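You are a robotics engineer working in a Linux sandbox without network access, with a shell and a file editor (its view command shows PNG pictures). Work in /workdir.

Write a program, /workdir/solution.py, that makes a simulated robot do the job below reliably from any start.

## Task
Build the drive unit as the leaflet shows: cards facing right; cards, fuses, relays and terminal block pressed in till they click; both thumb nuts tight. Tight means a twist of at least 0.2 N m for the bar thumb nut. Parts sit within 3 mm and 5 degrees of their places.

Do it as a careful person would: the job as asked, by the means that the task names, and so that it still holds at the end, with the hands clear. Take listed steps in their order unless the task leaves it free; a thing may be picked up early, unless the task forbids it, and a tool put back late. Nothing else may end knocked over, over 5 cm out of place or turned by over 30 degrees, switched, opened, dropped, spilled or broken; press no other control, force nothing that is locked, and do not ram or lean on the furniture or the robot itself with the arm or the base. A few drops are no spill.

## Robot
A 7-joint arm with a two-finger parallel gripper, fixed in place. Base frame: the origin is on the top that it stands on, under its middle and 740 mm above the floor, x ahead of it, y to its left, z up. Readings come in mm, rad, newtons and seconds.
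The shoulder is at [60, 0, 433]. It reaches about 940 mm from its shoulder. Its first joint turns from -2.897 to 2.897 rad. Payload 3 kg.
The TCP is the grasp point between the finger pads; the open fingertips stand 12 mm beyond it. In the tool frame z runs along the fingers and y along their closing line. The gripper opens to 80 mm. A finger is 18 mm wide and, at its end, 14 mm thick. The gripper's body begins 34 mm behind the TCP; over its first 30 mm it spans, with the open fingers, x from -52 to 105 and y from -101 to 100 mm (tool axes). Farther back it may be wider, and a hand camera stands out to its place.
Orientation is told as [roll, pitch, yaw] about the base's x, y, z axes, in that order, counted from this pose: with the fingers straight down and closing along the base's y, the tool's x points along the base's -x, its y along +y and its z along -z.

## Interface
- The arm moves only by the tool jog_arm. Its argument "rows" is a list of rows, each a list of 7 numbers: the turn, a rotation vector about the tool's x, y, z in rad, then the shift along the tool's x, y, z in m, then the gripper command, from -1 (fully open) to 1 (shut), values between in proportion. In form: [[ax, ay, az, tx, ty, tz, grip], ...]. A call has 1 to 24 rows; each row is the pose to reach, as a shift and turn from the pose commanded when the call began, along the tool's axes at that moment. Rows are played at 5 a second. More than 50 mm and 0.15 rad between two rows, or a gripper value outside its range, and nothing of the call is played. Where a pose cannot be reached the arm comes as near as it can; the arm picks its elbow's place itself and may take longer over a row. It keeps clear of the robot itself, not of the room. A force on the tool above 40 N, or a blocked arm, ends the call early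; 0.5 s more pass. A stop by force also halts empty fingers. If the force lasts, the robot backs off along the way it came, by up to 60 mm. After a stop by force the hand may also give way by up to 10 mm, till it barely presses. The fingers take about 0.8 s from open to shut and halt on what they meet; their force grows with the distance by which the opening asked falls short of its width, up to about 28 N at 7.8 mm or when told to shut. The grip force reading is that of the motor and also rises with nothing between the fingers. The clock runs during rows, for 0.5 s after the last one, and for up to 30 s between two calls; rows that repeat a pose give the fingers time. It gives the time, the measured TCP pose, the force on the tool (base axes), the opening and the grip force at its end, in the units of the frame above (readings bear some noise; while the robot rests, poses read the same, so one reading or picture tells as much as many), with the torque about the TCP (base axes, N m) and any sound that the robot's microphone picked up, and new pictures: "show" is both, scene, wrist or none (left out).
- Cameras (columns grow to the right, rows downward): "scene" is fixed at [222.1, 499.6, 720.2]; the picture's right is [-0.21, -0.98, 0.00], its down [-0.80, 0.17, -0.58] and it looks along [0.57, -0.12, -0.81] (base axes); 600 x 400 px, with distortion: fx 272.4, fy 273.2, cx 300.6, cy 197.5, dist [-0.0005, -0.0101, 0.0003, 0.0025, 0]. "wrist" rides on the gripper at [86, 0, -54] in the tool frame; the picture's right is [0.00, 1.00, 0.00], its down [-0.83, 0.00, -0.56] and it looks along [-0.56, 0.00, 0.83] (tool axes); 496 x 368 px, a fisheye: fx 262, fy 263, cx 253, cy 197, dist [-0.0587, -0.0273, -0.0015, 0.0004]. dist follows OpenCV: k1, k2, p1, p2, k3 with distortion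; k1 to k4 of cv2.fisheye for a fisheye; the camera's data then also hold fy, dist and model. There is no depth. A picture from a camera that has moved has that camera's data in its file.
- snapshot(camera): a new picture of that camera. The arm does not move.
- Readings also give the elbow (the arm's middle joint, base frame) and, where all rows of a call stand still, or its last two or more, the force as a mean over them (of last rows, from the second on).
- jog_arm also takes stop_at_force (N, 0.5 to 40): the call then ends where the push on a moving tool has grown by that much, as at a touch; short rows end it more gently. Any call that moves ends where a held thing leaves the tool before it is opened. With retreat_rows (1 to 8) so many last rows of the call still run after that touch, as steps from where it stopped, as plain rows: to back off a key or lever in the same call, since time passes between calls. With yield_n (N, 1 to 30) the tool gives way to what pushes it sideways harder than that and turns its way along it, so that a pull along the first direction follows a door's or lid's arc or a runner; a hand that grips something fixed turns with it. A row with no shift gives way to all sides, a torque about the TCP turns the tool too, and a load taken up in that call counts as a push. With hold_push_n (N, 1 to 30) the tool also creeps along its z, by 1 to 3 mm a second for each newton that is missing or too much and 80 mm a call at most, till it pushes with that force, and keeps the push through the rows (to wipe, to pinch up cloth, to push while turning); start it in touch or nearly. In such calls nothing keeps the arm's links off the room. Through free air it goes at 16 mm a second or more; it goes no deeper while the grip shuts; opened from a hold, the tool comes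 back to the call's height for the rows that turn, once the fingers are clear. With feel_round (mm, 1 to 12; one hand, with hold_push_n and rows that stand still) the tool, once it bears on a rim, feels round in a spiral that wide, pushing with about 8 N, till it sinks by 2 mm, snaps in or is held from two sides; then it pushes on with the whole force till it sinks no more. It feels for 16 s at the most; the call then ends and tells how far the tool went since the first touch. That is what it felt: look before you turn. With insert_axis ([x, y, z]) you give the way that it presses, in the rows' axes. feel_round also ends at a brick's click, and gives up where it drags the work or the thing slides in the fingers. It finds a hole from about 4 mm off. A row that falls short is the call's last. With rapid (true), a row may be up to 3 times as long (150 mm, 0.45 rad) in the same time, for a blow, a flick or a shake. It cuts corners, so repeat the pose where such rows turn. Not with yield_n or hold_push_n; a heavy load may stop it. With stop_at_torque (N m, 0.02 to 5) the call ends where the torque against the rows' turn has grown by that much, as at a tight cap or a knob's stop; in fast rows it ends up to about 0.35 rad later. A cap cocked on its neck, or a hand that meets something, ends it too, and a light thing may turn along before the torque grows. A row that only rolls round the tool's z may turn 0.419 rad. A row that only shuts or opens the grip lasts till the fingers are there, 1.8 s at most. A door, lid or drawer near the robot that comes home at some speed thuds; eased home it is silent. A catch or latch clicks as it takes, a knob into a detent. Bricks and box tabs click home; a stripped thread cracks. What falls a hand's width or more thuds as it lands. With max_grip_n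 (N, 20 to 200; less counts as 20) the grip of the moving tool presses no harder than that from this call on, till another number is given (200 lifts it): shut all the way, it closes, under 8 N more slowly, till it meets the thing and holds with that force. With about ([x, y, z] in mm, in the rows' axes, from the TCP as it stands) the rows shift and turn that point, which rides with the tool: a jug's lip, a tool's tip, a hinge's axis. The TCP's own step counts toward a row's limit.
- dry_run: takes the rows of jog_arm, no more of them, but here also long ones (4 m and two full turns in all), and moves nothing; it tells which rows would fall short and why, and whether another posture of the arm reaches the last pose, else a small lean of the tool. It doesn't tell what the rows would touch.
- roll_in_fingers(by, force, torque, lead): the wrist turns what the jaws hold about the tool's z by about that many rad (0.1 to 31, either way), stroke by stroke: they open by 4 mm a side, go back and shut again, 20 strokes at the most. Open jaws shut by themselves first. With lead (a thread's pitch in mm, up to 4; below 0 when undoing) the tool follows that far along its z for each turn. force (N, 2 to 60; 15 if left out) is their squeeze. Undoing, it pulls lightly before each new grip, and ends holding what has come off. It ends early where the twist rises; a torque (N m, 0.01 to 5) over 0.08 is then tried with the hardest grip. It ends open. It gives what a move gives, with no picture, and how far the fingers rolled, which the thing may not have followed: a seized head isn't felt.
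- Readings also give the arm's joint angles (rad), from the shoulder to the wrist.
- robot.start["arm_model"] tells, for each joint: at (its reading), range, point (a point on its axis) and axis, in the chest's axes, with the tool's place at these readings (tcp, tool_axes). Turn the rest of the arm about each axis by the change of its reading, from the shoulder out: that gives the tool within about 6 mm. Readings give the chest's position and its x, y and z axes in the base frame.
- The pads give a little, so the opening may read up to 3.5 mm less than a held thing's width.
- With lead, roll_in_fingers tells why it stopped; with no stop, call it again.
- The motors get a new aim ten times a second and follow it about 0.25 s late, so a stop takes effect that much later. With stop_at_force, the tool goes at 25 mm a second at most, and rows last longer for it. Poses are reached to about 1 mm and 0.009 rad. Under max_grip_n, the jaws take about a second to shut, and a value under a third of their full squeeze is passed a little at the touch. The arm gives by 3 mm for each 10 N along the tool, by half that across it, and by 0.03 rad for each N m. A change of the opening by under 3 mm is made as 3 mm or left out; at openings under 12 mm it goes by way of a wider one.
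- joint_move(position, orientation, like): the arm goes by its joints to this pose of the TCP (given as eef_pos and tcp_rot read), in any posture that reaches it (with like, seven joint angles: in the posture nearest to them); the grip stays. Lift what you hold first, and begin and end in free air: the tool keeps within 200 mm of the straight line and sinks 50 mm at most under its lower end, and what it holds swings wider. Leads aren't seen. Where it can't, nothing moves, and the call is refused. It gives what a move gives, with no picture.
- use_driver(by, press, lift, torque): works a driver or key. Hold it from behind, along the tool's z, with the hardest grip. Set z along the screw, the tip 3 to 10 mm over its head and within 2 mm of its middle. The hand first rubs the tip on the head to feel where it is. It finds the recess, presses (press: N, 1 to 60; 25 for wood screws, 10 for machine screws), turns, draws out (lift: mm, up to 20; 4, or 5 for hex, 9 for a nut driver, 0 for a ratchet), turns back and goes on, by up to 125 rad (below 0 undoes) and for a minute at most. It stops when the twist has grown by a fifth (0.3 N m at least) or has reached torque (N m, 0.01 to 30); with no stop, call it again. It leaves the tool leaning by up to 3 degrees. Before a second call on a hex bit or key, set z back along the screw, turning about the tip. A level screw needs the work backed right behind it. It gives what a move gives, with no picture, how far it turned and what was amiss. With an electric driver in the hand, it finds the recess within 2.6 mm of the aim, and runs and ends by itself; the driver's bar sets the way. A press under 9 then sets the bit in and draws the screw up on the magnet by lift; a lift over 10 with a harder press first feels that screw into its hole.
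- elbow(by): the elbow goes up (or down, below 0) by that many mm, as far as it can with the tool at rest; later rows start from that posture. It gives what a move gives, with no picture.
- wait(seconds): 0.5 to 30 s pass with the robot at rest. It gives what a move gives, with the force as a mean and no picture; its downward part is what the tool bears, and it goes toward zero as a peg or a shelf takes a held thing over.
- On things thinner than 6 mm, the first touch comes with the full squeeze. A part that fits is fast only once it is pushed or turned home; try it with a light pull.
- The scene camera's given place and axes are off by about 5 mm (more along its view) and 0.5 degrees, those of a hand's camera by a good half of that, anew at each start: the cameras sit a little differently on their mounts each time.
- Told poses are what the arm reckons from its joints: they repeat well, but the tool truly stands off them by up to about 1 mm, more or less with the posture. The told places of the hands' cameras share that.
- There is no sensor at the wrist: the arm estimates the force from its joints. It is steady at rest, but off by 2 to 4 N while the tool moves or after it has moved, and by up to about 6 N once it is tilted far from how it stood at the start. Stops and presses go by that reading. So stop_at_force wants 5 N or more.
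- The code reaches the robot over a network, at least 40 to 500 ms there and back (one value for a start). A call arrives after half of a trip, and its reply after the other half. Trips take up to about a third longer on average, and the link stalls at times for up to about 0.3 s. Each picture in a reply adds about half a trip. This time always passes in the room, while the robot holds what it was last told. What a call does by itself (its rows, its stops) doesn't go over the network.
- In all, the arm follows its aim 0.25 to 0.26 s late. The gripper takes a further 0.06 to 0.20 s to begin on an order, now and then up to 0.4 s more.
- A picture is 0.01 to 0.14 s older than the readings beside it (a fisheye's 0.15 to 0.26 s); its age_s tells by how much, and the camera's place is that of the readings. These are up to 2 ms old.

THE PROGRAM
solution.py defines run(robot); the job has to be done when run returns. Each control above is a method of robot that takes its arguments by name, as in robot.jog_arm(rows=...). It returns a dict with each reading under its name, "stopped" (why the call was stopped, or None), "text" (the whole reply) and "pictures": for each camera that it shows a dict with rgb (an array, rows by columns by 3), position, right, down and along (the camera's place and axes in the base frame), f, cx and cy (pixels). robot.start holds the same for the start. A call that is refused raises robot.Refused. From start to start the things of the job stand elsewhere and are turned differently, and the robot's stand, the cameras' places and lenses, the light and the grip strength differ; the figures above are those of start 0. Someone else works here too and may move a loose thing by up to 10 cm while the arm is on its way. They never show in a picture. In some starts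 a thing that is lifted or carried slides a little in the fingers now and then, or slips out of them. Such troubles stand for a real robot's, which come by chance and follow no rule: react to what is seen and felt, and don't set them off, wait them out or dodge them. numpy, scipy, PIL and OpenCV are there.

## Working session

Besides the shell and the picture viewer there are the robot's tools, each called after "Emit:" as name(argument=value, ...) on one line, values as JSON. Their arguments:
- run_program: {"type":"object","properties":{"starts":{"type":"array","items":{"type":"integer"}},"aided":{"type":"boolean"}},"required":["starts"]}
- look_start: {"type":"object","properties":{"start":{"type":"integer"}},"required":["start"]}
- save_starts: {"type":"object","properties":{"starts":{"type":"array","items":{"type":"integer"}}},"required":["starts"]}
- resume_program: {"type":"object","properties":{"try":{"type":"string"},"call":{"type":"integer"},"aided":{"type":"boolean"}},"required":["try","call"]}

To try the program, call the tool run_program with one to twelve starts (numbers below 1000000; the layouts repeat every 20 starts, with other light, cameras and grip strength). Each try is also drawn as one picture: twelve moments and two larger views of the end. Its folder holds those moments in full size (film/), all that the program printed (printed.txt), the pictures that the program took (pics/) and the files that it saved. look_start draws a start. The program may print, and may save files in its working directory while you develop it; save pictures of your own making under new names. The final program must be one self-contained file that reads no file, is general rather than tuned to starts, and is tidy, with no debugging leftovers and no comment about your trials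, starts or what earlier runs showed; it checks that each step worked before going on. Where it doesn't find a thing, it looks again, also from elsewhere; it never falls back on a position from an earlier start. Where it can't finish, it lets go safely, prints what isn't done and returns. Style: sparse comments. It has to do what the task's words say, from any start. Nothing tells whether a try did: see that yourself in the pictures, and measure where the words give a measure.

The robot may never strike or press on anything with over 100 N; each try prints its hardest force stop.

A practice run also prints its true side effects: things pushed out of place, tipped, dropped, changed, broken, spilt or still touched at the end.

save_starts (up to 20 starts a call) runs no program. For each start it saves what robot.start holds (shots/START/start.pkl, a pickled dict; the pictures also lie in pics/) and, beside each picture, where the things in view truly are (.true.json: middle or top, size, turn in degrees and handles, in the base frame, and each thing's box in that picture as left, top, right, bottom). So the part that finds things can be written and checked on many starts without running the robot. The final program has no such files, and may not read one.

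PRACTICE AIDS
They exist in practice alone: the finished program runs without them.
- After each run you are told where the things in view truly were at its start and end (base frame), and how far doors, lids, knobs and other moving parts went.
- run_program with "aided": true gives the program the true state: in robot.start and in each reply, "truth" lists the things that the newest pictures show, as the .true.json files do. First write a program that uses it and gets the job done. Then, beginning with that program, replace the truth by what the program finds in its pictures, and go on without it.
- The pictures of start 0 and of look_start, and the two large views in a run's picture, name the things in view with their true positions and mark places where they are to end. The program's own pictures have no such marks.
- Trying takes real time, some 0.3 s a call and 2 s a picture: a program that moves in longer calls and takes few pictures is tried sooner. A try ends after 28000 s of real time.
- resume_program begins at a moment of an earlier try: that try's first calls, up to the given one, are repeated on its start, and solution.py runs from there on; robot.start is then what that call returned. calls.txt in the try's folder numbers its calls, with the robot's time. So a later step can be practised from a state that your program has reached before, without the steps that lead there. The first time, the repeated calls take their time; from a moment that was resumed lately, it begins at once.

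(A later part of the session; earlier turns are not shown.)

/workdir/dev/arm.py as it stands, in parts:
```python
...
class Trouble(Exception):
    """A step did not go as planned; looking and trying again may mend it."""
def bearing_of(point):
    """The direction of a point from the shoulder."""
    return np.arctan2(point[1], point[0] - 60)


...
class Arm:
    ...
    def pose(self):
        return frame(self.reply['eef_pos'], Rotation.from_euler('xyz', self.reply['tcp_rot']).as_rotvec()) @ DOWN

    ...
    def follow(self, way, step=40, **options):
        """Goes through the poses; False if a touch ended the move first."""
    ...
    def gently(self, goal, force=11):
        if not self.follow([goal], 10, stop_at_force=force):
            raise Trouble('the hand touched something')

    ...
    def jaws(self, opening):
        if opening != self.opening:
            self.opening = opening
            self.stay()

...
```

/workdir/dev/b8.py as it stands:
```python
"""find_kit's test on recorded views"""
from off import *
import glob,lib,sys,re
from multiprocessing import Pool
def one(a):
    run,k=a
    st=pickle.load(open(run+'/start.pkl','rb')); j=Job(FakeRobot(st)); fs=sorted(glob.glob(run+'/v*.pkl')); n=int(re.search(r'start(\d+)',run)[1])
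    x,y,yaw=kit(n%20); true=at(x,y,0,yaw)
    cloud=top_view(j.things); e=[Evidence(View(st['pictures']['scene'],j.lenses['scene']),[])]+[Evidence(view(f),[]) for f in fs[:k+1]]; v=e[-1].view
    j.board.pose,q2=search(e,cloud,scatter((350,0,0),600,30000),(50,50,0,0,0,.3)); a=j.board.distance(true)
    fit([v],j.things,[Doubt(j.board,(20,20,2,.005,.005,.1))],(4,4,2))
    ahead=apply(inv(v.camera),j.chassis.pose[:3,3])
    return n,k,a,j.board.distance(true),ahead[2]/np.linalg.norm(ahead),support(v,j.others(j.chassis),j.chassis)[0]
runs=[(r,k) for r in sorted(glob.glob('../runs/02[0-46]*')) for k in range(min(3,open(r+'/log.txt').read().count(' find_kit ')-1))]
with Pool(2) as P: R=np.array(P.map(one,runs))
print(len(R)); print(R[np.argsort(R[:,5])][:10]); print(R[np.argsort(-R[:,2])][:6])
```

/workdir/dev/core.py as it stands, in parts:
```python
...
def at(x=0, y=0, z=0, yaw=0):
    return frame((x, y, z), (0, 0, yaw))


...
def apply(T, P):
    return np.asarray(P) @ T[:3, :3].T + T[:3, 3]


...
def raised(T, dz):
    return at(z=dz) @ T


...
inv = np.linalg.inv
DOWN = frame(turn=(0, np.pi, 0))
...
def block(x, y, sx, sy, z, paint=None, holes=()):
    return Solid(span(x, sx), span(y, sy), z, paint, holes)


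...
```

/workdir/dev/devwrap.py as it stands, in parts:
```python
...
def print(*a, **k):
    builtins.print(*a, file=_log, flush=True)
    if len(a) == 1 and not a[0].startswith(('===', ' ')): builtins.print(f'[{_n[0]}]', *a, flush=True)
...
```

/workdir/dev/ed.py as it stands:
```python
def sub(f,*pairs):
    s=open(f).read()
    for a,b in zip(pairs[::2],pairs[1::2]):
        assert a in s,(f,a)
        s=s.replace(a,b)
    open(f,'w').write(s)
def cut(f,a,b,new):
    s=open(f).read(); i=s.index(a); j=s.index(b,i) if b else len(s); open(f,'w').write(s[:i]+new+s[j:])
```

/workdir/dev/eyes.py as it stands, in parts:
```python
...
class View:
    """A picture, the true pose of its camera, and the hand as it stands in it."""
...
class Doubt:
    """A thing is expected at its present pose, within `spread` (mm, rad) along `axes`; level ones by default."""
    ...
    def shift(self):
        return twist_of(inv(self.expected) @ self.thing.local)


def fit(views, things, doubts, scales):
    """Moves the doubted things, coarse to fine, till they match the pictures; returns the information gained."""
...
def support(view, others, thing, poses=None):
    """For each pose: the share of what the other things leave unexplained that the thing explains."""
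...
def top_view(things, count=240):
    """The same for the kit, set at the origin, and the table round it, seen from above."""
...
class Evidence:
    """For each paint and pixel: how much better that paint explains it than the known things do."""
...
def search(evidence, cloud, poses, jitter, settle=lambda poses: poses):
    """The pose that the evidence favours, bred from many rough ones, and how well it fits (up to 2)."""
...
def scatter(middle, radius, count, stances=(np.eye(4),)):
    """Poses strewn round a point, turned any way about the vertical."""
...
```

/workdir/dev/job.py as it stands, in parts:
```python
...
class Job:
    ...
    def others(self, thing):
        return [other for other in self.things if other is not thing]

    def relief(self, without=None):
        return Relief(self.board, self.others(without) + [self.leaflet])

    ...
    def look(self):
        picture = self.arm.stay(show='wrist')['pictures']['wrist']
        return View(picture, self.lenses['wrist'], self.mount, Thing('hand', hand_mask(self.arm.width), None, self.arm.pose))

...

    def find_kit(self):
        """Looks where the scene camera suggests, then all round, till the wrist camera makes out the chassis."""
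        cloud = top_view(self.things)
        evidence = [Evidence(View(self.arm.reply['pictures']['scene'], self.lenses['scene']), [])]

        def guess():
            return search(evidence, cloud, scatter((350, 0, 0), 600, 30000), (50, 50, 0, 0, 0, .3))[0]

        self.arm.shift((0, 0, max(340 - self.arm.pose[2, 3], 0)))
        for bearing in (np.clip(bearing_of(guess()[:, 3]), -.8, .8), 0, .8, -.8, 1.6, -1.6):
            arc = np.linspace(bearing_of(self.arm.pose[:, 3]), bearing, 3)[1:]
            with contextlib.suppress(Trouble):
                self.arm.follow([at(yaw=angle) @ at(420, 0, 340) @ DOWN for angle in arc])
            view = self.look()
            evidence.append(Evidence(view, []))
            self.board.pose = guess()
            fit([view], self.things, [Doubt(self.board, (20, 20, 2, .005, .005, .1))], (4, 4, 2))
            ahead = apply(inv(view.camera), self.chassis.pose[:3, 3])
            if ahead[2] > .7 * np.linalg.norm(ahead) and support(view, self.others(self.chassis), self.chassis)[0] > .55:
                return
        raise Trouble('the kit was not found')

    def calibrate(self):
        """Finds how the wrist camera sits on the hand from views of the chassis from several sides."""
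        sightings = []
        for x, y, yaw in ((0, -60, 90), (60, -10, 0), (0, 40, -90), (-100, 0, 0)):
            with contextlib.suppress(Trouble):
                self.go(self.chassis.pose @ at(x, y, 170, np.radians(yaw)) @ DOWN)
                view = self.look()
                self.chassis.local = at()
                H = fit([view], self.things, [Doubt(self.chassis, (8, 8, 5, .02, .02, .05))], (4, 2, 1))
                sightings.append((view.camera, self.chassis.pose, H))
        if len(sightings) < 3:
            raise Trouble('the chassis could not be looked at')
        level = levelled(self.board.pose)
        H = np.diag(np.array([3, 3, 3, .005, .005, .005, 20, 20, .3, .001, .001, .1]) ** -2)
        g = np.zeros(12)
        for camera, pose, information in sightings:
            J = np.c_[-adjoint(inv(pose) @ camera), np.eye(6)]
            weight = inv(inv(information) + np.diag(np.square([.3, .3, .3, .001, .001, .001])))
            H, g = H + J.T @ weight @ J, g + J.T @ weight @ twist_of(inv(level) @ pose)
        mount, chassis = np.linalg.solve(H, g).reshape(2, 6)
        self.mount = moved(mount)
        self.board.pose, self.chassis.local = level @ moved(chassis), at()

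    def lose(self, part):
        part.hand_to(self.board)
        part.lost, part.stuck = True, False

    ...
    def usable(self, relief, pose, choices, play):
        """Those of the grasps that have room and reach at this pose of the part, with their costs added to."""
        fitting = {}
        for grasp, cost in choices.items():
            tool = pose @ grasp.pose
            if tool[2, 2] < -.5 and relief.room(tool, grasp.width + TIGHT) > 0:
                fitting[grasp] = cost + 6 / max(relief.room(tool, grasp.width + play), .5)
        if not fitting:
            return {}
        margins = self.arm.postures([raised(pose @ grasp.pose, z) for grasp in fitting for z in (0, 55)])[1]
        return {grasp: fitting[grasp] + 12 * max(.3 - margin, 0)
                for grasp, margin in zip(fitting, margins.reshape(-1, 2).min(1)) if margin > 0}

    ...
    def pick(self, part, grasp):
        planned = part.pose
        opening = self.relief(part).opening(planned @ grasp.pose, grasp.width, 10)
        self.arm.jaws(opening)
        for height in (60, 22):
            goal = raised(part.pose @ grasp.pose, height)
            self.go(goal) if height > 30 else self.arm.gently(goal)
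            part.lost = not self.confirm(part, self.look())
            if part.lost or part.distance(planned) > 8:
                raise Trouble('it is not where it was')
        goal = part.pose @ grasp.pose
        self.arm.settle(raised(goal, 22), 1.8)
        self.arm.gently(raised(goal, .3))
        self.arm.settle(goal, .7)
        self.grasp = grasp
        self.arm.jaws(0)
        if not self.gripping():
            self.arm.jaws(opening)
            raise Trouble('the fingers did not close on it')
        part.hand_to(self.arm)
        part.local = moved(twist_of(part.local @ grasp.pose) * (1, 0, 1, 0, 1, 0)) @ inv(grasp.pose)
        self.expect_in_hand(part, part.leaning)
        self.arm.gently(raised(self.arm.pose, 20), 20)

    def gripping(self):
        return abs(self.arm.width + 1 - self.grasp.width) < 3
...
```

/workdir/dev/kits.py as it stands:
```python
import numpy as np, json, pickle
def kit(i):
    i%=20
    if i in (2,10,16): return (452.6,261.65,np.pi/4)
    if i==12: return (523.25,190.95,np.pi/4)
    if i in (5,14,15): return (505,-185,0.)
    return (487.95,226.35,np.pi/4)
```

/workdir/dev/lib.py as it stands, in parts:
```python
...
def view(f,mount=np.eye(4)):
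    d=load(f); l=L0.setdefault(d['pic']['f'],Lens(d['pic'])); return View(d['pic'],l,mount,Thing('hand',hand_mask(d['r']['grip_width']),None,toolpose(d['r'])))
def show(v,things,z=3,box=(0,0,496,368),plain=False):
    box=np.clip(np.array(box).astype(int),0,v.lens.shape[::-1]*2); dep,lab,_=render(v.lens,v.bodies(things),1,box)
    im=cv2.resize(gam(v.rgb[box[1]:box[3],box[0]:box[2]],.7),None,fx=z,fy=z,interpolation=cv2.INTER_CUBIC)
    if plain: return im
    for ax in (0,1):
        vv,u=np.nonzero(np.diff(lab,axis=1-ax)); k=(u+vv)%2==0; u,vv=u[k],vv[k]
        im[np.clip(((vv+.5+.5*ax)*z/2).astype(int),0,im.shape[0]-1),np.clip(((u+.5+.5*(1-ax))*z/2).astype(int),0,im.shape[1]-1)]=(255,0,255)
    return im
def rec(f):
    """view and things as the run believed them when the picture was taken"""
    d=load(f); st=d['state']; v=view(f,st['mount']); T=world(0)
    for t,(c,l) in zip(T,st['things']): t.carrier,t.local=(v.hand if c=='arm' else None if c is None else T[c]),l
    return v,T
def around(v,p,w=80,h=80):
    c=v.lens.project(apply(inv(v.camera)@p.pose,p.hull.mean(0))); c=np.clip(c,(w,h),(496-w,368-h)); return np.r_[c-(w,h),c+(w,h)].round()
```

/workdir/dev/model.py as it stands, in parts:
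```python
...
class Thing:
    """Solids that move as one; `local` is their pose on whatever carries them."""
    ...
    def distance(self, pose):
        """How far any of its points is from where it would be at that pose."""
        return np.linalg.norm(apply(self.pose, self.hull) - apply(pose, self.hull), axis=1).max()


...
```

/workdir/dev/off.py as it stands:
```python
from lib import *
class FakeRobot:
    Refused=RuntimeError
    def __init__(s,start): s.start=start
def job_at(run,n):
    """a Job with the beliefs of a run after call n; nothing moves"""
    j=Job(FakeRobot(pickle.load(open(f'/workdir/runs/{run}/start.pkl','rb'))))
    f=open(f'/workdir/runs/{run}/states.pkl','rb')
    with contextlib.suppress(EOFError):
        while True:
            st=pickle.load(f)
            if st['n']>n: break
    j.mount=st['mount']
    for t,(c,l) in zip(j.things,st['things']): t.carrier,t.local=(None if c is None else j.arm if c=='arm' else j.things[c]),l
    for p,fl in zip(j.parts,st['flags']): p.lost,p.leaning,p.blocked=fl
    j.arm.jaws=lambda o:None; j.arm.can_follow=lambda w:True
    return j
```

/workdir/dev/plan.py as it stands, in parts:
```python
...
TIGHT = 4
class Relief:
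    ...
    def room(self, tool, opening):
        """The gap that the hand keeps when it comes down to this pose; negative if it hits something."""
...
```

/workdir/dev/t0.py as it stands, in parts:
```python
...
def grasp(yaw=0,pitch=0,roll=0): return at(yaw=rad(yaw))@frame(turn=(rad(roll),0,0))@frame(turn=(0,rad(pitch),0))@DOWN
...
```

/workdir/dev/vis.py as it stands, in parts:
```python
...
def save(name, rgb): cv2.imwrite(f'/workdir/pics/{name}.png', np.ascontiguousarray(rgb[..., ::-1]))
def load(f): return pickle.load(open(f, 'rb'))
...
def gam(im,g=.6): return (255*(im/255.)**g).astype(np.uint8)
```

```bash
cd /workdir/runs/026_start67; grep -v "^   fit\|look.look\|truth\|grasp None\| dry " log.txt | cut -c1-150 | sed -n 48,130p; grep -n "chassis" log.txt | grep -i "truth" | head
```

```text
51 143s install.recover 1 tcp [ 199.4 -106.6   52.1] F [-0.1 -0.3  0.6] w 48.2 
52 146s install.recover 5 tcp [ 199.6 -106.5  102.5] F [-0.3  0.6  0.4] w 48.2 
54 150s look_at.go 13 tcp [ 198.6 -106.1  230.3] F [-0.9  0.2 -0.2] w 48.2 q [ 0.6  0.7 -0.2  1.5  0.2  0.9 -0.1] 
   hunt 1.5649261 [ 201.63 -109.2    16.16    0.01   -0.01   -2.97]
57 155s look_at.go 8 tcp [ 200.  -109.1  141.8] F [-1.   0.   0.9] w 48.2 q [ 0.7  0.9 -0.3  1.5  0.4  0.8  0.5] 
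60 161s look_at.go 14 tcp [ 200.8 -108.9  140.8] F [-1.2  1.2  0.3] w 48.2 q [ 0.5  0.9 -0.1  1.5  0.1  0.8 -0.7] 
   like fuse [24 23 22 22 21 21 15 13 22]
   like fuse [19 19 19 19 18 18  3  0 19]
   hunted [0.21 0.21 0.2  0.2  0.19 0.19 0.09 0.06 0.2 ] [1.08 1.08 1.04 1.01 1.01 1.   0.06 0.19 1.02] 0 False [ 200.33 -106.81   15.96   -0.      0.
   grasp (array([-90.,   0.,   0.]), array([ 0.,  0., 14.]), 38)
63 187s pick.go 18 tcp [ 198.8 -105.8   89.6] F [-1.5  0.2  0.4] w 48.2 q [ 0.7  1.  -0.4  1.4  0.5  0.8  0.9] 
   like fuse [25]
   colour 1.43
65 193s fetch.pick 4 tcp [ 200.1 -107.2   52. ] F [-1.1  0.5  1.1] w 48.2 
   like fuse [4]
   colour 0.33
67 198s fetch.pick 3 tcp [ 200.4 -106.3   30.9] F [-0.8  0.6  0.2] w 48.2 
68 200s fetch.pick 1 tcp [ 201.2 -105.9   31.1] F [2.8 1.1 0. ] w 39.0 
69 202s fetch.pick 3 seat [304.6 -49.5  -6.8   8.8  -1.1 180. ] F [-2.5  2.3  1.9] w 39.0 stopped in row 3: the force on the tool changed by as much a
fuse: the hand touched something
70 202s install.recover 1 seat [304.6 -49.5  -6.8   8.8  -1.1 180. ] F [-1.5  2.3  2.6] w 38.8 
71 204s install.recover 6 seat [304.3 -49.5  -6.8  10.6   1.1 180. ] F [-2.3  2.8  2.2] w 38.8 stopped in row 2: the force on the tool changed by as m
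72 208s align.go 18 seat [ -38.   -67.9   36.4   -2.1   -5.3 1587.9] F [-0.4 -0.3  0.4] w 36.8 q [ 0.1  0.5 -0.   2.6  0.1  0.  -0.8] 
73 211s align.align 4 seat [ -39.1  -64.2    0.9    0.3   -4.4 1569. ] F [-1.5 -0.2  0.9] w 36.8 
   like fuse [34 33 35 36 33 28 25 25 24 22 20 21 26]
   like fuse [32 42]
75 216s align.align 1 seat [ -38.3  -63.3  -10.1    3.5  -17.4 1568.2] F [-1.2 -0.6  0.8] w 36.8 
   like fuse [38 37 37 37 34 29 25 22 21 26 29 28 23]
77 220s align.align 1 seat [ -38.1  -63.8   -8.7   -4.3   -4.7 1580.2] F [-1.2 -0.4  0.6] w 36.8 
78 222s align.align 1 seat [ -39.7  -63.3   -9.9   -2.6   -3.  1569.2] F [-1.1 -0.   0.7] w 36.8 
79 222s align.align 1 seat [ -38.4  -63.6   -9.9   -4.1   -4.6 1569.2] F [-1.  -0.   0.2] w 36.8 
   like fuse [27 29 30 32 31 27 24 20 16 17 20 22 22]
   like fuse [45 46]
81 227s align.align 1 seat [ -39.2  -63.7   -9.7   -9.7    6.  1592.7] F [-1.8  0.3  0.6] w 36.8 
82 228s align.align 1 seat [ -39.1  -63.7   -9.6   -8.8    5.3 1583.7] F [-0.9  0.1  1. ] w 36.8 
83 230s set_down.lower 1 seat [ -39.1  -63.7  -11.8   -5.6   -4.1 1583.7] F [-1.5 -0.8  0.3] w 36.8 
84 230s set_down.lower 1 seat [ -39.   -63.7  -13.9   -4.7   -3.2 1575.7] F [-0.9 -1.1  0.5] w 36.8 
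85 232s set_down.lower 1 seat [ -39.   -63.7  -15.3   -4.7   -3.2 1575.7] F [-1.1 -1.3  0.6] w 36.8 
86 233s set_down.lower 1 seat [ -38.8  -63.9  -16.     6.3   -6.4 1575.8] F [-1.5 -0.8  4.3] w 36.8 
87 234s set_down.lower 1 seat [ -38.6  -64.   -16.1    6.3   -6.4 1575.8] F [-3.7  1.1 12.4] w 36.8 
88 235s set_down.lower 1 seat [ -38.3  -63.7  -16.     6.3   -6.4 1575.8] F [-0.7 -0.5  3.4] w 36.8 
89 236s set_down.let_go 1 seat [ -38.6  -63.7  -17.2    6.3   -6.4 1575.8] F [-1.4 -1.3  0.2] w 43.8 
90 238s set_down.let_go 3 tcp [-143.5 -120.2   50.1] F [-1.3 -0.6  0.9] w 43.8 
   grasp (array([ 0.,  8., -0.]), array([-0. , -1.7, 16.9]), 10)
92 241s fetch.pick 1 tcp [-143.4 -120.3   49.9] F [-1.2 -0.6  1. ] w 19.8 
93 246s pick.go 17 tcp [-142.4 -120.    84.4] F [-1.1  0.5 -0.2] w 19.8 q [-0.   0.5  0.   2.5 -0.5  0.3 -1.8] 
   like fuse [32]
fuse: it is not where it was
95 252s install.recover 1 tcp [-142.5 -119.9   84.4] F [-1.2  0.5 -0.1] w 19.8 
96 254s install.recover 6 tcp [-143.  -120.6  134.5] F [-0.4 -0.2  0.1] w 19.8 
98 260s look_at.go 23 tcp [-145.1 -122.3  229.2] F [-1.3 -0.4 -0.2] w 19.8 q [ 0.1 -0.   0.   2.7 -0.   0.4  0. ] 
   hunt 1.8224431 [-135.42 -121.15    7.82    0.      0.01   -1.71]
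101 267s look_at.go 8 tcp [-135.6 -120.6  140.2] F [-0.7  0.4  1.3] w 19.8 q [ 0.2  0.3 -0.   2.7  0.1  0.2  0.6] 
104 273s look_at.go 14 tcp [-135.8 -120.2  139.8] F [-0.1 -0.7 -0.3] w 19.8 q [-0.2  0.3  0.2  2.7 -0.3  0.2 -0.5] 
   like fuse [12 39 38 38 38 20 19 38]
   like fuse [15 24 15 23 24 13 13 24]
   hunted [0.13 0.31 0.26 0.3  0.31 0.16 0.16 0.31] [-0.72  1.52  1.22  1.57  1.55  0.36  0.28  1.52] 4 False [-135.99 -120.44    7.61    0.      0.  
   grasp (array([-0., 14.,  0.]), array([-0. , -2.9, 16.6]), 10)
107 289s fetch.pick 1 tcp [-135.6 -120.2  139.2] F [-0.4 -0.5 -0.3] w 14.0 
108 293s pick.go 15 tcp [-135.6 -119.5   83. ] F [-1.5 -0.4  0.5] w 14.0 q [-0.3  0.5  0.3  2.5 -0.8  0.3 -1.5] 
   like fuse [53]
110 299s fetch.pick 4 tcp [-135.7 -119.3   46.4] F [-1.2  0.5  0.6] w 14.0 
   like fuse [55]
112 304s fetch.pick 1 tcp [-135.2 -119.8   46.3] F [-1.3  0.4  0.6] w 14.0 
113 305s fetch.pick 1 tcp [-135.3 -119.8   47.1] F [-1.5  0.5  0.1] w 14.0 
114 307s fetch.pick 3 tcp [-134.4 -120.1   25. ] F [-1.1 -0.   0.7] w 14.0 
115 308s fetch.pick 1 tcp [-134.5 -120.    25.1] F [-1.1 -0.   0.8] w 8.4 
116 310s fetch.pick 3 seat [ -29.7  -64.3    5.4 -125.1 -111.4 1422.3] F [-1.6 -1.  -0.5] w 8.4 
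117 314s align.go 17 seat [ 0.   0.1 54.1 -1.6  1.   4. ] F [-1.   0.7  1. ] w 8.4 q [-0.3  0.5  0.4  2.6 -0.1  0.3 -0.6] 
118 316s align.align 4 seat [-0.  -0.5 19.3 -1.5 -0.9 -5. ] F [-0.3  1.1  1.2] w 8.4 
   like fuse [27 30 20 12 13 16 17 13 11 10  9  7  8]
   like fuse [33 32]
120 321s align.align 1 seat [-0.3 -0.1  8.4  0.5  3.8 -6. ] F [-1.1 -0.5  0.4] w 8.4 
   like fuse [ 7 15 14  6  5  9  9  6  5  7  7  4  4]
   like fuse [22 33]
122 325s align.align 1 seat [  0.6   0.5   7.    2.4 -23.1  -0.3] F [-1.5 -0.2  0.2] w 8.4 
123 326s align.align 1 seat [ -0.   -0.1   8.1   4.4 -16.1  -0.3] F [-1.1 -0.6  0.8] w 8.4 
   like fuse [15 10  1  3  6  5  3  5  7  3  1  1  0]
125 329s align.align 1 seat [ 0.3 -0.2  7.6  2.9  1.4  3.9] F [-0.6  0.1  0.4] w 8.4 
126 330s insert.lower 1 seat [0.5 0.2 5.9 3.9 1.4 5.9] F [-0.6  0.2  0.3] w 8.4 
127 332s insert.lower 1 seat [ 0.3 -0.4  4.8  3.9 -0.6  5.9] F [-2.1 -0.   3. ] w 8.4 
128 332s insert.lower 1 seat [-0.  -0.6  4.5 -4.2 -3.6 -1.1] F [-4.3 -0.9  8.6] w 8.4 
129 334s insert.lower 1 seat [ 0.1 -0.6  2.7 -4.2 -0.6 -1.1] F [-3.6 -0.9  7.6] w 8.4 
```

```bash
cd /workdir/dev; export OMP_NUM_THREADS=1 OPENBLAS_NUM_THREADS=1; ls ../runs/026_start67/v*.pkl | sed -n 20,60p | xargs -n1 basename | tr '\n' ' '; python3 - <<'E'
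from lib import *
import glob
out=[]
fs=sorted(glob.glob('../runs/026_start67/v*.pkl'))
best=[]
for f in fs[22:70]:
    v,T=rec(f); p=apply(inv(v.camera)@T[0].pose,(200,-107,18)); 
    if p[2]>.75*np.linalg.norm(p): best.append((np.linalg.norm(p),f))
for d,f in sorted(best)[:3]:
    v,T=rec(f); t=Thing('c',[block(200,-107,40,8,(8,20))],None,T[0].pose); b=around(v,t,60,45)
    out.append(np.vstack([show(v,T,4,b,True),show(v,T,4,b)]))
v=view(sorted(glob.glob('../runs/022_start25/v*.pkl'))[0]); st=pickle.load(open('../runs/022_start25/start.pkl','rb'))
a=np.hstack(out); b=np.hstack([v.rgb,st['pictures']['scene']['rgb'][:368]]); b=np.pad(b,((0,0),(0,a.shape[1]-b.shape[1]),(0,0)))
save('q8',np.vstack([a,b]))
E
```

```text
v0061.pkl v0064.pkl v0066.pkl v0074.pkl v0076.pkl v0080.pkl v0094.pkl v0099.pkl v0102.pkl v0105.pkl v0109.pkl v0111.pkl v0119.pkl v0121.pkl v0124.pkl v0140.pkl v0142.pkl v0153.pkl v0156.pkl v0159.pkl v0163.pkl v0165.pkl v0172.pkl v0174.pkl v0189.pkl v0191.pkl v0197.pkl v0199.pkl v0218.pkl v0220.pkl v0228.pkl v0230.pkl v0246.pkl v0248.pkl v0254.pkl v0256.pkl v0259.pkl v0279.pkl v0281.pkl v0292.pkl v0295.pkl 
```

View /workdir/pics/q8.png

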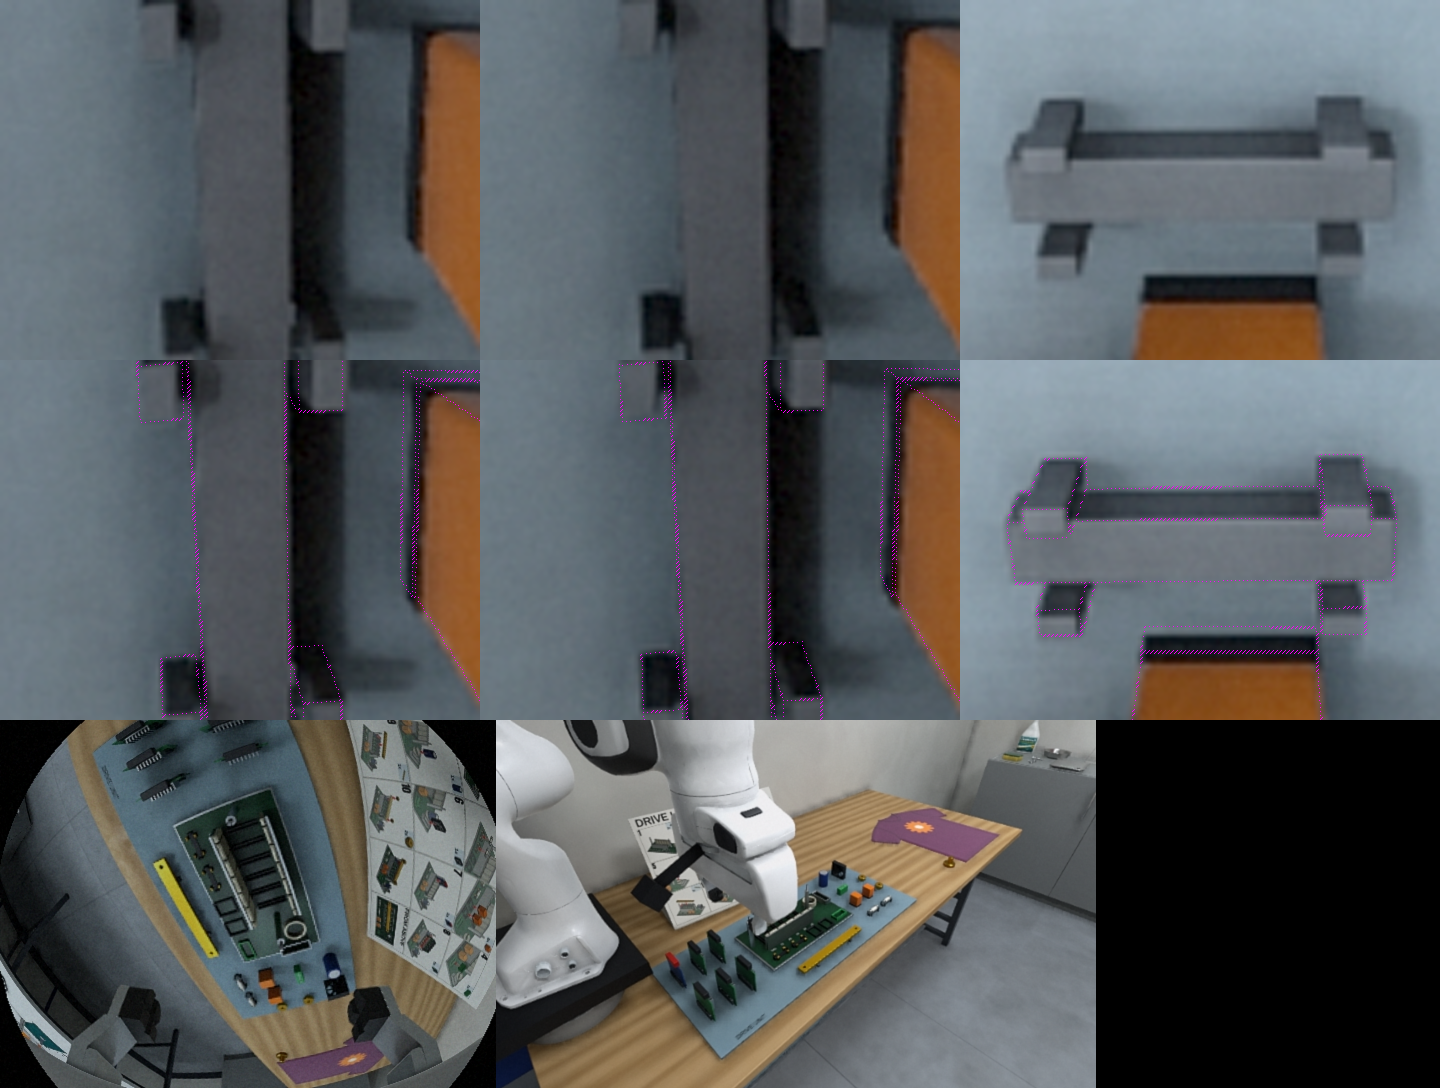

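```bash
cd /workdir/dev; export OMP_NUM_THREADS=1 OPENBLAS_NUM_THREADS=1; python3 - <<'E'
from ed import *
sub('job.py','''            self.board.pose = guess()
            fit([view], self.things, [Doubt(self.board, (20, 20, 2, .005, .005, .1))], (4, 4, 2))
            ahead = apply(inv(view.camera), self.chassis.pose[:3, 3])
            if ahead[2] > .7 * np.linalg.norm(ahead) and support(view, self.others(self.chassis), self.chassis)[0] > .55:
                return
''','''            for self.board.pose in guess() @ np.array([at(), at(y=-12, yaw=np.pi)]):
                fit([view], self.things, [Doubt(self.board, (20, 20, 2, .005, .005, .1))], (4, 4, 2))
                ahead = apply(inv(view.camera), self.chassis.pose[:3, 3])
                if ahead[2] > .7 * np.linalg.norm(ahead) and support(view, self.others(self.chassis), self.chassis)[0] > .55:
                    return
'''.replace("for self.board.pose in guess() @ np.array([at(), at(y=-12, yaw=np.pi)]):\n","for pose in guess() @ np.array([at(), at(y=-12, yaw=np.pi)]):\n                self.board.pose = pose\n"),
"if tool[2, 2] < -.5 and relief.room(tool, grasp.width + TIGHT) > 0:","if tool[2, 2] < -.5 and all(relief.room(tool, grasp.width + gap) > 0 for gap in (TIGHT, -2)):",
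'''        self.arm.gently(raised(self.arm.pose, 20), 20)

    def gripping''','''        if not self.arm.follow([raised(self.arm.pose, 20)], 10, stop_at_force=20):
            self.arm.jaws(opening)
            self.lose(part)
            raise Trouble('it did not come away')

    def gripping''')
sub('b8.py',"    ahead=apply(","""    s=support(v,j.others(j.chassis),j.chassis)[0]
    if s<.55 or n%3==0:
        if s>.55: j.board.pose=search(e,cloud,scatter((350,0,0),600,3000)*0+j.board.pose@at(y=-12,yaw=np.pi),(20,20,0,0,0,.1))[0]
        j.board.pose=j.board.pose@at(y=-12,yaw=np.pi); a=j.board.distance(true); fit([v],j.things,[Doubt(j.board,(20,20,2,.005,.005,.1))],(4,4,2))
    ahead=apply(""")
E
time python3 b8.py; cat q27.py | head -30
```

```text
37
[[ 72.     0.   770.08 764.92   0.41   0.  ]
 [ 60.     0.    71.04  67.56   0.99   0.32]
 [ 12.     0.    67.32  67.64   0.99   0.33]
 [ 42.     1.    44.52  50.25   0.82   0.39]
 [  3.     0.    68.11  58.23   0.99   0.4 ]
 [ 72.     2.    75.21  69.11   0.88   0.42]
 [  2.     0.     9.47   6.09   0.99   0.69]
 [ 45.     0.    31.41  11.01   0.99   0.69]
 [ 28.     0.     4.59   8.08   0.99   0.7 ]
 [ 18.     0.    12.63   7.74   0.99   0.7 ]]
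[[ 72.     0.   770.08 764.92   0.41   0.  ]
 [ 72.     1.    76.27   6.95   0.9    0.72]
 [ 72.     2.    75.21  69.11   0.88   0.42]
 [ 60.     0.    71.04  67.56   0.99   0.32]
 [  3.     0.    68.11  58.23   0.99   0.4 ]
 [ 12.     0.    67.32  67.64   0.99   0.33]]
"""grasp choice on all layouts, with perturbed beliefs"""
from off import *
import sys
rng=np.random.default_rng(0)
for run in ('022_start27','022_start22','022_start25','022_start32'):
    j=job_at(run,11); out=[]; t=time.time()
    j.board.local=levelled(j.board.local)
    def pick(p,g): out.append(f"{j.parts.index(p)}{'v' if j.detour else ''}:"+','.join(str(int(x)) for x in Rotation.from_matrix((g.pose @ inv(DOWN))[:3, :3]).as_euler('ZXY', degrees=True).round())+f"/{g.pose[2,3]:.0f}/{j.relief(p).opening(p.pose@g.pose,g.width,10)-g.width}"+('' if j.detour else f"/{j.relief(p).opening(j.chassis.pose@p.seat@g.pose,g.width,6)-g.width}"))
    def down(p,spot): p.local=spot; out.append(str(twist_of(spot)[[0,1,5]].round(1)))
    j.pick=pick; j.set_down=down
    for p in j.parts:
        j.chassis.local=at(*rng.normal(size=2)*1.5,0,rng.normal()*.01)
        try:
            j.fetch(p)
            if j.detour: j.fetch(p)
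        except Trouble as e: out.append(f'FAIL {p.name}')
        p.carrier,p.local=j.chassis,p.seat
    print(run,' '.join(out),round(time.time()-t))
real	1m29.755s
user	2m37.244s
sys	0m10.009s
```

```bash
cd /workdir/dev; export OMP_NUM_THREADS=1 OPENBLAS_NUM_THREADS=1; python3 - <<'E'
from ed import *
cut('job.py','    def find_kit(','    def calibrate(','''    def find_kit(self):
        """Looks where the scene camera suggests, then all round, till the wrist camera makes out the chassis."""
        cloud, anywhere = top_view(self.things), scatter((350, 0, 0), 600, 30000)
        evidence = [Evidence(View(self.arm.reply['pictures']['scene'], self.lenses['scene']), [])]

        def best(poses):
            return search(evidence, cloud, poses, (50, 50, 0, 0, 0, .3))[0]

        self.arm.shift((0, 0, max(340 - self.arm.pose[2, 3], 0)))
        for bearing in (np.clip(bearing_of(best(anywhere)[:, 3]), -.8, .8), 0, .8, -.8, 1.6, -1.6):
            arc = np.linspace(bearing_of(self.arm.pose[:, 3]), bearing, 3)[1:]
            with contextlib.suppress(Trouble):
                self.arm.follow([at(yaw=angle) @ at(420, 0, 340) @ DOWN for angle in arc])
            view = self.look()
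            evidence.append(Evidence(view, []))
            rough = best(anywhere)
            for turn in (0, np.pi):
                self.board.pose = best(np.tile(rough @ at(yaw=turn), (30, 1, 1)))
                fit([view], self.things, [Doubt(self.board, (20, 20, 2, .005, .005, .1))], (4, 4, 2))
                ahead = apply(inv(view.camera), self.chassis.pose[:3, 3])
                if ahead[2] > .7 * np.linalg.norm(ahead) and support(view, self.others(self.chassis), self.chassis)[0] > .55:
                    return
        raise Trouble('the kit was not found')

''')
cut('b8.py',"    s=support(v","    ahead=apply(","""    rough=j.board.pose; s=support(v,j.others(j.chassis),j.chassis)[0]; s2=0
    if s<.55 or n%2==0:
        if s>.55:
            rough=j.board.pose=search(e,cloud,np.tile(rough@at(yaw=np.pi),(30,1,1)),(50,50,0,0,0,.3))[0]; fit([v],j.things,[Doubt(j.board,(20,20,2,.005,.005,.1))],(4,4,2)); s2=support(v,j.others(j.chassis),j.chassis)[0]
        j.board.pose=search(e,cloud,np.tile(rough@at(yaw=np.pi),(30,1,1)),(50,50,0,0,0,.3))[0]; a=j.board.distance(true); fit([v],j.things,[Doubt(j.board,(20,20,2,.005,.005,.1))],(4,4,2))
""")
sub('b8.py',"j.chassis)[0]\nruns","j.chassis)[0],s2\nruns","print(R[np.argsort(-R[:,2])][:6])","print(R[np.argsort(-R[:,2])][:4]); print(R[:,6].max())","[:10]","[:5]")
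E
time python3 b8.py; python3 q27.py
```

```text
37
[[ 72.     0.   788.48 765.14   0.41   0.     0.  ]
 [ 45.     0.    12.7   10.46   0.99   0.69   0.  ]
 [  2.     0.    13.14   6.32   0.99   0.69   0.32]
 [ 28.     0.     6.28   8.13   0.99   0.7    0.28]
 [ 18.     0.    10.72   7.77   0.99   0.7    0.32]]
[[ 72.     0.   788.48 765.14   0.41   0.     0.  ]
 [ 34.     0.    23.47  10.86   0.99   0.72   0.34]
 [  9.     0.    20.34   5.67   0.99   0.73   0.  ]
 [ 65.     1.    15.82  11.45   0.9    0.75   0.  ]]
0.43100699478433757
022_start27 0:0,8,0/17/10/6 1:0,8,-10/17/10/6 2:90,0,0/30/10/6 3:90,0,0/36/10/6 4:0,0,0/24/10/6 5:30,0,0/41/10/6 6:180,0,0/43/10/6 7:0,0,36/74/10/6 8:0,0,36/74/10/6 9:0,0,30/74/10/6 10:0,0,22/75/10/6 11:0,0,10/75/10/6 12:0,0,10/75/10/6 13:0,0,0/14/10/6 14:0,0,-15/16/10/6 15:0,0,-15/16/10/6 46
022_start22 0:0,8,0/15/10/6 1:0,8,0/15/10/6 2:90,0,0/30/10/6 3:90,0,0/36/10/6 4:0,0,0/24/10/6 5:60,0,0/41/10/6 6:180,0,0/43/10/6 7:0,0,36/74/10/6 8:0,0,36/74/10/6 9:0,0,30/74/10/6 10:0,0,22/75/10/6 11:0,0,10/75/10/6 12:0,0,22/75/10/6 13:0,0,0/14/10/6 14:150,0,15/16/10/6 15:0,0,-10/16/10/6 20
022_start25 0:0,8,0/17/10/6 1:0,8,-10/17/10/6 2:90,0,0/30/10/6 3:90,0,0/36/10/6 4:0,0,0/24/10/6 5:60,0,0/41/10/6 6:180,0,0/43/10/6 7:0,0,30/74/10/6 8:0,0,30/74/10/6 9:0,0,5/75/10/6 10:0,0,15/75/10/6 11:0,0,10/75/10/6 12:0,0,10/75/10/6 13:0,0,0/14/10/6 14:150,0,15/16/10/6 15:0,0,-10/16/10/6 21
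022_start32 0:0,8,0/17/10/6 1:0,8,-10/17/10/6 2:90,0,0/30/10/6 3:90,0,0/36/10/6 4:0,0,0/24/10/6 5:30,0,0/41/10/6 6:180,0,0/43/10/6 7:0,0,30/74/10/6 8:0,0,30/74/10/6 9:0,0,30/74/10/6 10:0,0,15/75/10/6 11:0,0,10/75/10/6 12:0,0,5/75/10/6 13:0,2,0/15/10/6 14:-30,0,-15/16/10/6 15:0,0,-15/16/10/6 21
real	2m18.005s
user	3m58.538s
sys	0m11.756s
```

```bash
cd /workdir/runs/026_start65; grep -v "^   fit\|look.look\|truth\|grasp None\| dry \|\.lower \|align\.\|^   like\|colour\|look_at.go\|recover" log.txt | cut -c1-150 | sed -n 1,110p
```

```text
1 2s find_kit 1 tcp [ 288.2 -352.1  339.8] F [-0.4  0.1  0.3] w 80.0 
2 6s find_kit 10 tcp [ 158.  -388.9  340.3] F [0.6 0.5 0.6] w 80.0 
4 13s find_kit 12 tcp [-82.4 187.3 344.8] F [-0.3 -0.4  1.1] w 80.0 
6 22s calibrate.go 16 tcp [ -0.6 -59.5 169.2] F [0.7 0.8 0.4] w 80.0 q [-0.7  0.4  0.2  2.3 -0.2  0.4 -2. ] 
8 28s calibrate.go 16 tcp [ 60.6 -10.4 169.7] F [0.4 0.6 0.7] w 80.0 q [-0.3  0.5 -0.1  2.2  0.1  0.5 -0.4] 
10 34s calibrate.go 16 tcp [ -0.7  40.5 170.2] F [ 0.6 -0.8  0. ] w 80.0 q [ 0.1  0.4 -0.4  2.5  0.4  0.4  1. ] 
12 41s calibrate.go 16 tcp [-99.9   0.1 170.3] F [1.1 1.6 0.2] w 80.0 q [-0.3  0.2 -0.1  2.7  0.1  0.2 -0.6] 
MOUNT [ 1.48  0.83 -5.55 -4.23 -0.47 -2.23] board [ 504.98 -186.03   -0.05   -0.      0.      0.  ]
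=== part 0 fuse call 13 real 86s cpu 15s
   grasp (array([ 0.,  8., -0.]), array([-0. , -1.7, 16.9]), 10)
15 52s fetch.pick 1 tcp [-101.1   -2.2  164.9] F [1.  1.6 0.1] w 19.8 
16 56s pick.go 16 tcp [ 199.6 -107.8   91.8] F [ 0.5 -0.  -0.1] w 19.8 q [-0.4  1.  -0.   1.4  0.2  0.8 -0.6] 
18 61s fetch.pick 4 tcp [ 200.7 -109.2   55.2] F [-0.5  0.2  0.5] w 19.8 
20 66s fetch.pick 3 tcp [ 200.7 -108.9   33.2] F [-0.3 -0.1 -0.2] w 19.8 
21 66s fetch.pick 1 tcp [ 200.5 -108.8   33. ] F [-0.2 -0.3 -1. ] w 19.8 
22 68s fetch.pick 1 tcp [ 200.7 -108.4   33.2] F [ 0.3  2.  -0.3] w 8.6 
23 69s fetch.pick 3 seat [304.1 -51.5  12.4  -6.9  -5.4 -13.2] F [ 0.6  0.3 -0.6] w 8.6 
24 71s insert.align 5 seat [210.2 -35.9  47.2  -7.9 -10.3  -4.2] F [ 0.8 -0.4  0. ] w 18.6 
25 72s insert.align 1 seat [210.1 -35.2  46.5  -7.9  -9.3  -4.2] F [ 0.7 -0.5  0.5] w 0.0 
DROP 0 fuse at row 3 of 15
fuse: it slipped out of the fingers
   hunt 1.7693135 [251.53 -79.    13.44  -1.42  -0.8    0.79]
   hunted [0.02 0.01 0.01 0.01 0.01 0.1  0.15 0.01] [-1.49 -0.29 -0.46 -0.39 -0.43 -4.45 -1.32 -0.36] 7 True [268.36 -41.91   8.42  -0.     0.     0.6
   hunt 1.4871019 [154.98 -96.24  13.56  -0.02   2.21  -2.21]
   hunted [0.42 0.43 0.42 0.42] [-0.14 -0.13 -0.14 -0.14] 1 True [ 151.91 -101.68    8.8    -0.     -0.      0.03]
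   hunt 1.2037183 [ 249.99 -170.56    1.92   -0.     -0.01   -1.29]
   hunted [ 0.23  0.09  0.08 -0.04  0.08  0.1   0.02] [-0.76 -0.07 -0.33 -1.55 -0.08 -0.03 -1.  ] 0 True [ 272.02 -196.09   16.19   -0.      0.      0
   hunt 0.9938762 [ 341.76 -170.73    2.     -0.     -0.     -1.41]
   hunted [0.11 0.05 0.05 0.05 0.05 0.1  0.11 0.05] [-0.1   0.61  0.57  0.61  0.7  -0.14 -0.1   0.57] 4 True [ 339.13 -171.53    0.69   -0.      0.   
   hunt 0.71755826 [-110.97   55.18   39.41    2.15    0.16   -2.14]
   hunted [0.04 0.02 0.02 0.03 0.04 0.03] [-0.4  -0.07  0.1  -0.24 -0.37  0.06] 2 True [-85.82  46.37  27.    -0.02   0.03   0.69]
   hunt 0.5001436 [ 220.17 -166.96    6.92   -0.78    1.71   -1.71]
   hunted [-0.01 -0.01 -0.02  0.04  0.04 -0.05] [-0.92 -0.89 -0.89 -0.67 -0.68 -0.85] 3 True [ 258.59 -198.82   19.42   -0.     -1.57   -0.  ]
fuse: it was not found
   hunt 1.7276441 [250.44 -84.09  13.63  -1.46  -0.68   0.68]
   hunted [0.01 0.22 0.23 0.01] [-0.16 -1.88 -1.78 -0.31] 0 True [268.41 -43.43   8.15   0.     0.     0.68]
   hunt 1.5058402 [154.49 -96.49  13.73  -0.02   2.21  -2.21]
   hunted [0.33 0.34 0.35 0.35 0.35 0.14 0.14 0.35] [ 0.13  0.4   0.31  0.34  0.31 -0.27 -0.26  0.31] 3 False [ 152.25 -102.14    8.87   -0.01   -0.  
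   grasp (array([ 0.,  8., -0.]), array([-0. , -1.5, 15.4]), 10)
110 332s fetch.pick 1 tcp [ 153.2 -100.5  140.5] F [-0.2  0.4  0.1] w 14.0 
111 337s pick.go 18 tcp [ 152.  -102.8   83.7] F [0.3 0.5 0.4] w 14.0 q [-0.6  0.9  0.1  1.6  0.1  0.7 -0.5] 
113 342s fetch.pick 4 tcp [ 151.8 -103.2   45.2] F [-0.7  0.2  0.4] w 14.0 
115 346s fetch.pick 3 tcp [ 152.5 -103.4   25.2] F [0.2 0.8 1.1] w 14.0 
116 348s fetch.pick 1 tcp [ 152.5 -103.4   25.2] F [0.1 0.8 1.1] w 8.6 
117 349s fetch.pick 2 seat [256.6 -45.9   5.6  -5.2  -5.1  -2.5] F [ 0.3  0.2 -0.3] w 8.6 
131 369s insert.let_go 1 seat [-0.5  0.4 -1.9  1.6  0.2  0.6] F [-0.2 -0.2  0.4] w 15.8 
132 371s insert.let_go 3 tcp [-104.5  -55.6   62.2] F [ 0.9 -0.4 -1.5] w 15.8 
133 374s withdraw.go 10 tcp [ -0.  -21.1 190.4] F [ 0.1  1.4 -0.7] w 15.8 q [-0.5  0.3  0.   2.4 -0.   0.4 -0.4] 
=== part 1 fuse call 133 real 751s cpu 177s
   grasp (array([ -0.,   8., -10.]), array([-2.1, -1.6, 16.7]), 10)
135 377s fetch.pick 1 tcp [ -0.1 -21.1 190.2] F [ 0.   1.3 -0.7] w 19.8 
136 381s pick.go 15 tcp [ 262.6 -108.8   93.4] F [ 0.5  0.6 -0.2] w 19.8 q [-0.5  1.1  0.2  1.2  0.1  0.7 -0.5] 
fuse: it is not where it was
   hunt 1.4385909 [360.84 -95.81   5.79  -1.57  -0.01   0.  ]
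   hunted [0.1  0.16 0.18 0.13 0.16 0.04 0.05 0.16] [0.52 0.94 0.87 1.09 0.99 0.56 0.56 0.94] 3 False [354.78 -92.45  10.31   0.01  -0.12   0.08]
fuse: there is no way to take it
   hunt 1.3057851 [355.53 -92.3   12.89  -1.57   0.11  -0.11]
   hunted [0.17 0.15 0.12 0.12 0.12 0.14 0.14 0.12] [-0.17  0.96  0.91  0.89  0.87 -0.01 -0.08  0.91] 1 False [362.24 -90.95   3.28  -0.01  -0.28   0.
fuse: there is no way to take it
162 458s withdraw.go 14 tcp [ -0.2 -20.8 190. ] F [0.1 1.5 0. ] w 19.8 q [-0.5  0.3  0.1  2.4 -0.   0.4 -0.4] 
FAILED 1
=== part 2 relay call 162 real 908s cpu 220s
   grasp (array([90.,  0.,  0.]), array([-0., -0., 30.]), 22)
164 466s fetch.pick 1 tcp [  0.  -20.7 189.8] F [0.1 1.5 0.1] w 31.8 
165 470s pick.go 16 tcp [193.4 -46.4  98.1] F [ 0.6  0.6 -0.1] w 31.8 q [-0.6  0.9  0.3  1.6 -0.4  0.7 -1.7] 
relay: it is not where it was
   hunt 1.6974827 [221.72 -78.04  45.4   -3.14  -0.04  -0.  ]
   hunted [0.6  0.29 0.59 0.41 0.45 0.39 0.36 0.57] [ 0.19  0.16  0.18 -0.06 -0.13 -0.21 -0.25  0.02] 0 True [218.74 -76.25   7.99  -0.    -0.     0.0
   hunt -0.14038491 [287.04  79.52  22.78  -1.57   0.12  -0.12]
   hunt -1.7311386 [ 1.67 -7.8  34.11 -1.08  1.4  -1.39]
   hunt -0.22835058 [286.24  82.32  23.88  -1.57   0.11  -0.11]
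   hunt 0.0 [-102.6    67.34   31.15    0.09    1.57   -0.09]
   hunt 0.0 [110.31 165.3   16.29   0.4    2.01   2.01]
relay: it was not found
   hunt 1.3187168 [222.28 -77.75  43.94  -3.13  -0.19  -0.  ]
   hunted [0.67 0.27 0.66 0.49 0.49 0.49 0.46 0.66] [ 0.2   0.11  0.21 -0.01 -0.02 -0.18 -0.19 -0.01] 0 True [218.52 -76.37   8.03  -0.    -0.     0.0
   hunt 0.0096108215 [288.86  79.9   20.69  -1.57   0.05  -0.05]
   hunt -0.8801037 [44.28 26.89 56.27 -2.77 -1.49  0.  ]
   hunt -0.12649399 [285.85  79.77  22.36  -1.57   0.12  -0.12]
   hunt 0.0 [-101.05   64.06   30.7     0.      1.57    0.  ]
   hunt 0.0 [152.14 172.51  13.78   0.68   1.8    1.81]
relay: it was not found
223 653s withdraw.go 13 tcp [ -0.4 -20.6 190.8] F [0.4 0.9 0. ] w 31.8 q [-0.6  0.3  0.1  2.4 -0.1  0.4 -0.4] 
FAILED 2
=== part 3 relay call 223 real 1350s cpu 318s
   grasp (array([90.,  0.,  0.]), array([-0., -0., 30.]), 22)
225 659s pick.go 16 tcp [255.1 -44.8  96.8] F [-0.9  0.9  0.7] w 31.8 q [-0.6  1.1  0.4  1.3 -0.4  0.8 -1.7] 
227 664s fetch.pick 4 tcp [254.  -47.5  59.8] F [0.6 0.6 1.1] w 31.8 
229 668s fetch.pick 3 tcp [254.7 -46.3  38.4] F [-0.3  1.4  0.4] w 31.8 
230 670s fetch.pick 1 tcp [254.7 -46.1  38.2] F [-0.1  1.3  0.6] w 21.2 
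231 671s fetch.pick 3 seat [198.3   9.8   8.3  11.7  -1.6  -1.8] F [ 0.4  0.3 -0.1] w 21.2 
249 695s insert.let_go 1 seat [ 0.   0.8  0.1  2.   0.6 -2.5] F [ 0.   0.7 -0.3] w 28.2 
250 696s insert.let_go 3 tcp [ 55.4 -57.1  71.7] F [ 0.3  1.6 -1. ] w 28.2 
251 700s withdraw.go 16 tcp [ -0.  -18.7 190.1] F [-0.2  0.7 -1.2] w 28.2 q [-0.6  0.3  0.1  2.4 -0.1  0.4 -0.4] 
=== part 4 terminal block call 251 real 1455s cpu 326s
   grasp (array([-0.,  0.,  0.]), array([-0.,  0., 24.]), 14)
253 706s fetch.pick 1 tcp [ -0.  -18.8 190. ] F [-0.3  0.7 -1.2] w 24.2 
254 709s pick.go 12 tcp [213.3  17.4  90.4] F [ 0.2  1.  -0.1] w 24.2 q [-0.3  0.9  0.1  1.6 -0.1  0.6 -0.2] 
256 714s fetch.pick 4 tcp [216.2  17.4  54.3] F [ 0.6  1.6 -0.6] w 24.2 
258 718s fetch.pick 1 tcp [215.9  17.2  55.9] F [ 1.   1.5 -0.5] w 24.2 
259 719s fetch.pick 1 tcp [215.7  17.7  55.9] F [ 0.4  1.8 -0.3] w 24.2 
260 720s fetch.pick 1 tcp [215.5  17.6  55.7] F [ 0.3  2.  -0.3] w 24.2 
261 720s fetch.pick 1 tcp [215.3  17.5  54.6] F [0.2 1.9 0. ] w 24.2 
262 722s fetch.pick 3 tcp [215.   18.   32.9] F [ 0.   1.5 -0.2] w 24.2 
263 723s fetch.pick 1 tcp [215.1  17.9  33. ] F [-0.2  1.1 -0.1] w 13.2 
264 725s fetch.pick 3 seat [105.   74.   10.7   5.2 -12.9  -0.7] F [ 0.3  0.9 -1.4] w 13.2 
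265 726s insert.align 3 seat [ 86.5  62.3  51.8   7.2 -14.9  -0.7] F [0.4 0.5 0.1] w 22.2 
266 728s insert.align 1 seat [ 86.8  62.1  52.1   5.2 -12.9  -0.7] F [0.7 0.6 0.4] w 0.0 
DROP 4 terminal block at row 1 of 9
terminal block: it slipped out of the fingers
```

```bash
cd /workdir/dev; export OMP_NUM_THREADS=1 OPENBLAS_NUM_THREADS=1; ls ../runs/026_start65/v*.pkl | sed -n 8,70p | xargs -n1 basename | tr -d 'v.pkl' | tr '\n' ' '; python3 - <<'E'
from lib import *
import glob
fs=sorted(glob.glob('../runs/026_start65/v*.pkl')); ns=[int(f[-8:-4]) for f in fs]
out=[]
for n in (17,30,33,143,174,177):
    f=fs[np.searchsorted(ns,n)]; v,T=rec(f); im=gam(v.rgb,.7).copy(); cv2.putText(im,f[-8:-4],(5,20),0,.6,(255,255,0),1); out.append(im)
save('q8',np.vstack([np.hstack(out[:3]),np.hstack(out[3:])]))
E
```

```text
0019 0031 0034 0037 0040 0043 0046 0055 0058 0061 0064 0067 0070 0073 0076 0079 0082 0085 0088 0093 0096 0099 0102 0105 0108 0112 0114 0120 0122 0137 0142 0145 0148 0153 0156 0159 0166 0171 0174 0177 0180 0184 0187 0190 0193 0198 0201 0204 0207 0211 0214 0217 0220 0226 0228 0234 0236 0255 0257 0272 0275 0278 0281 
```

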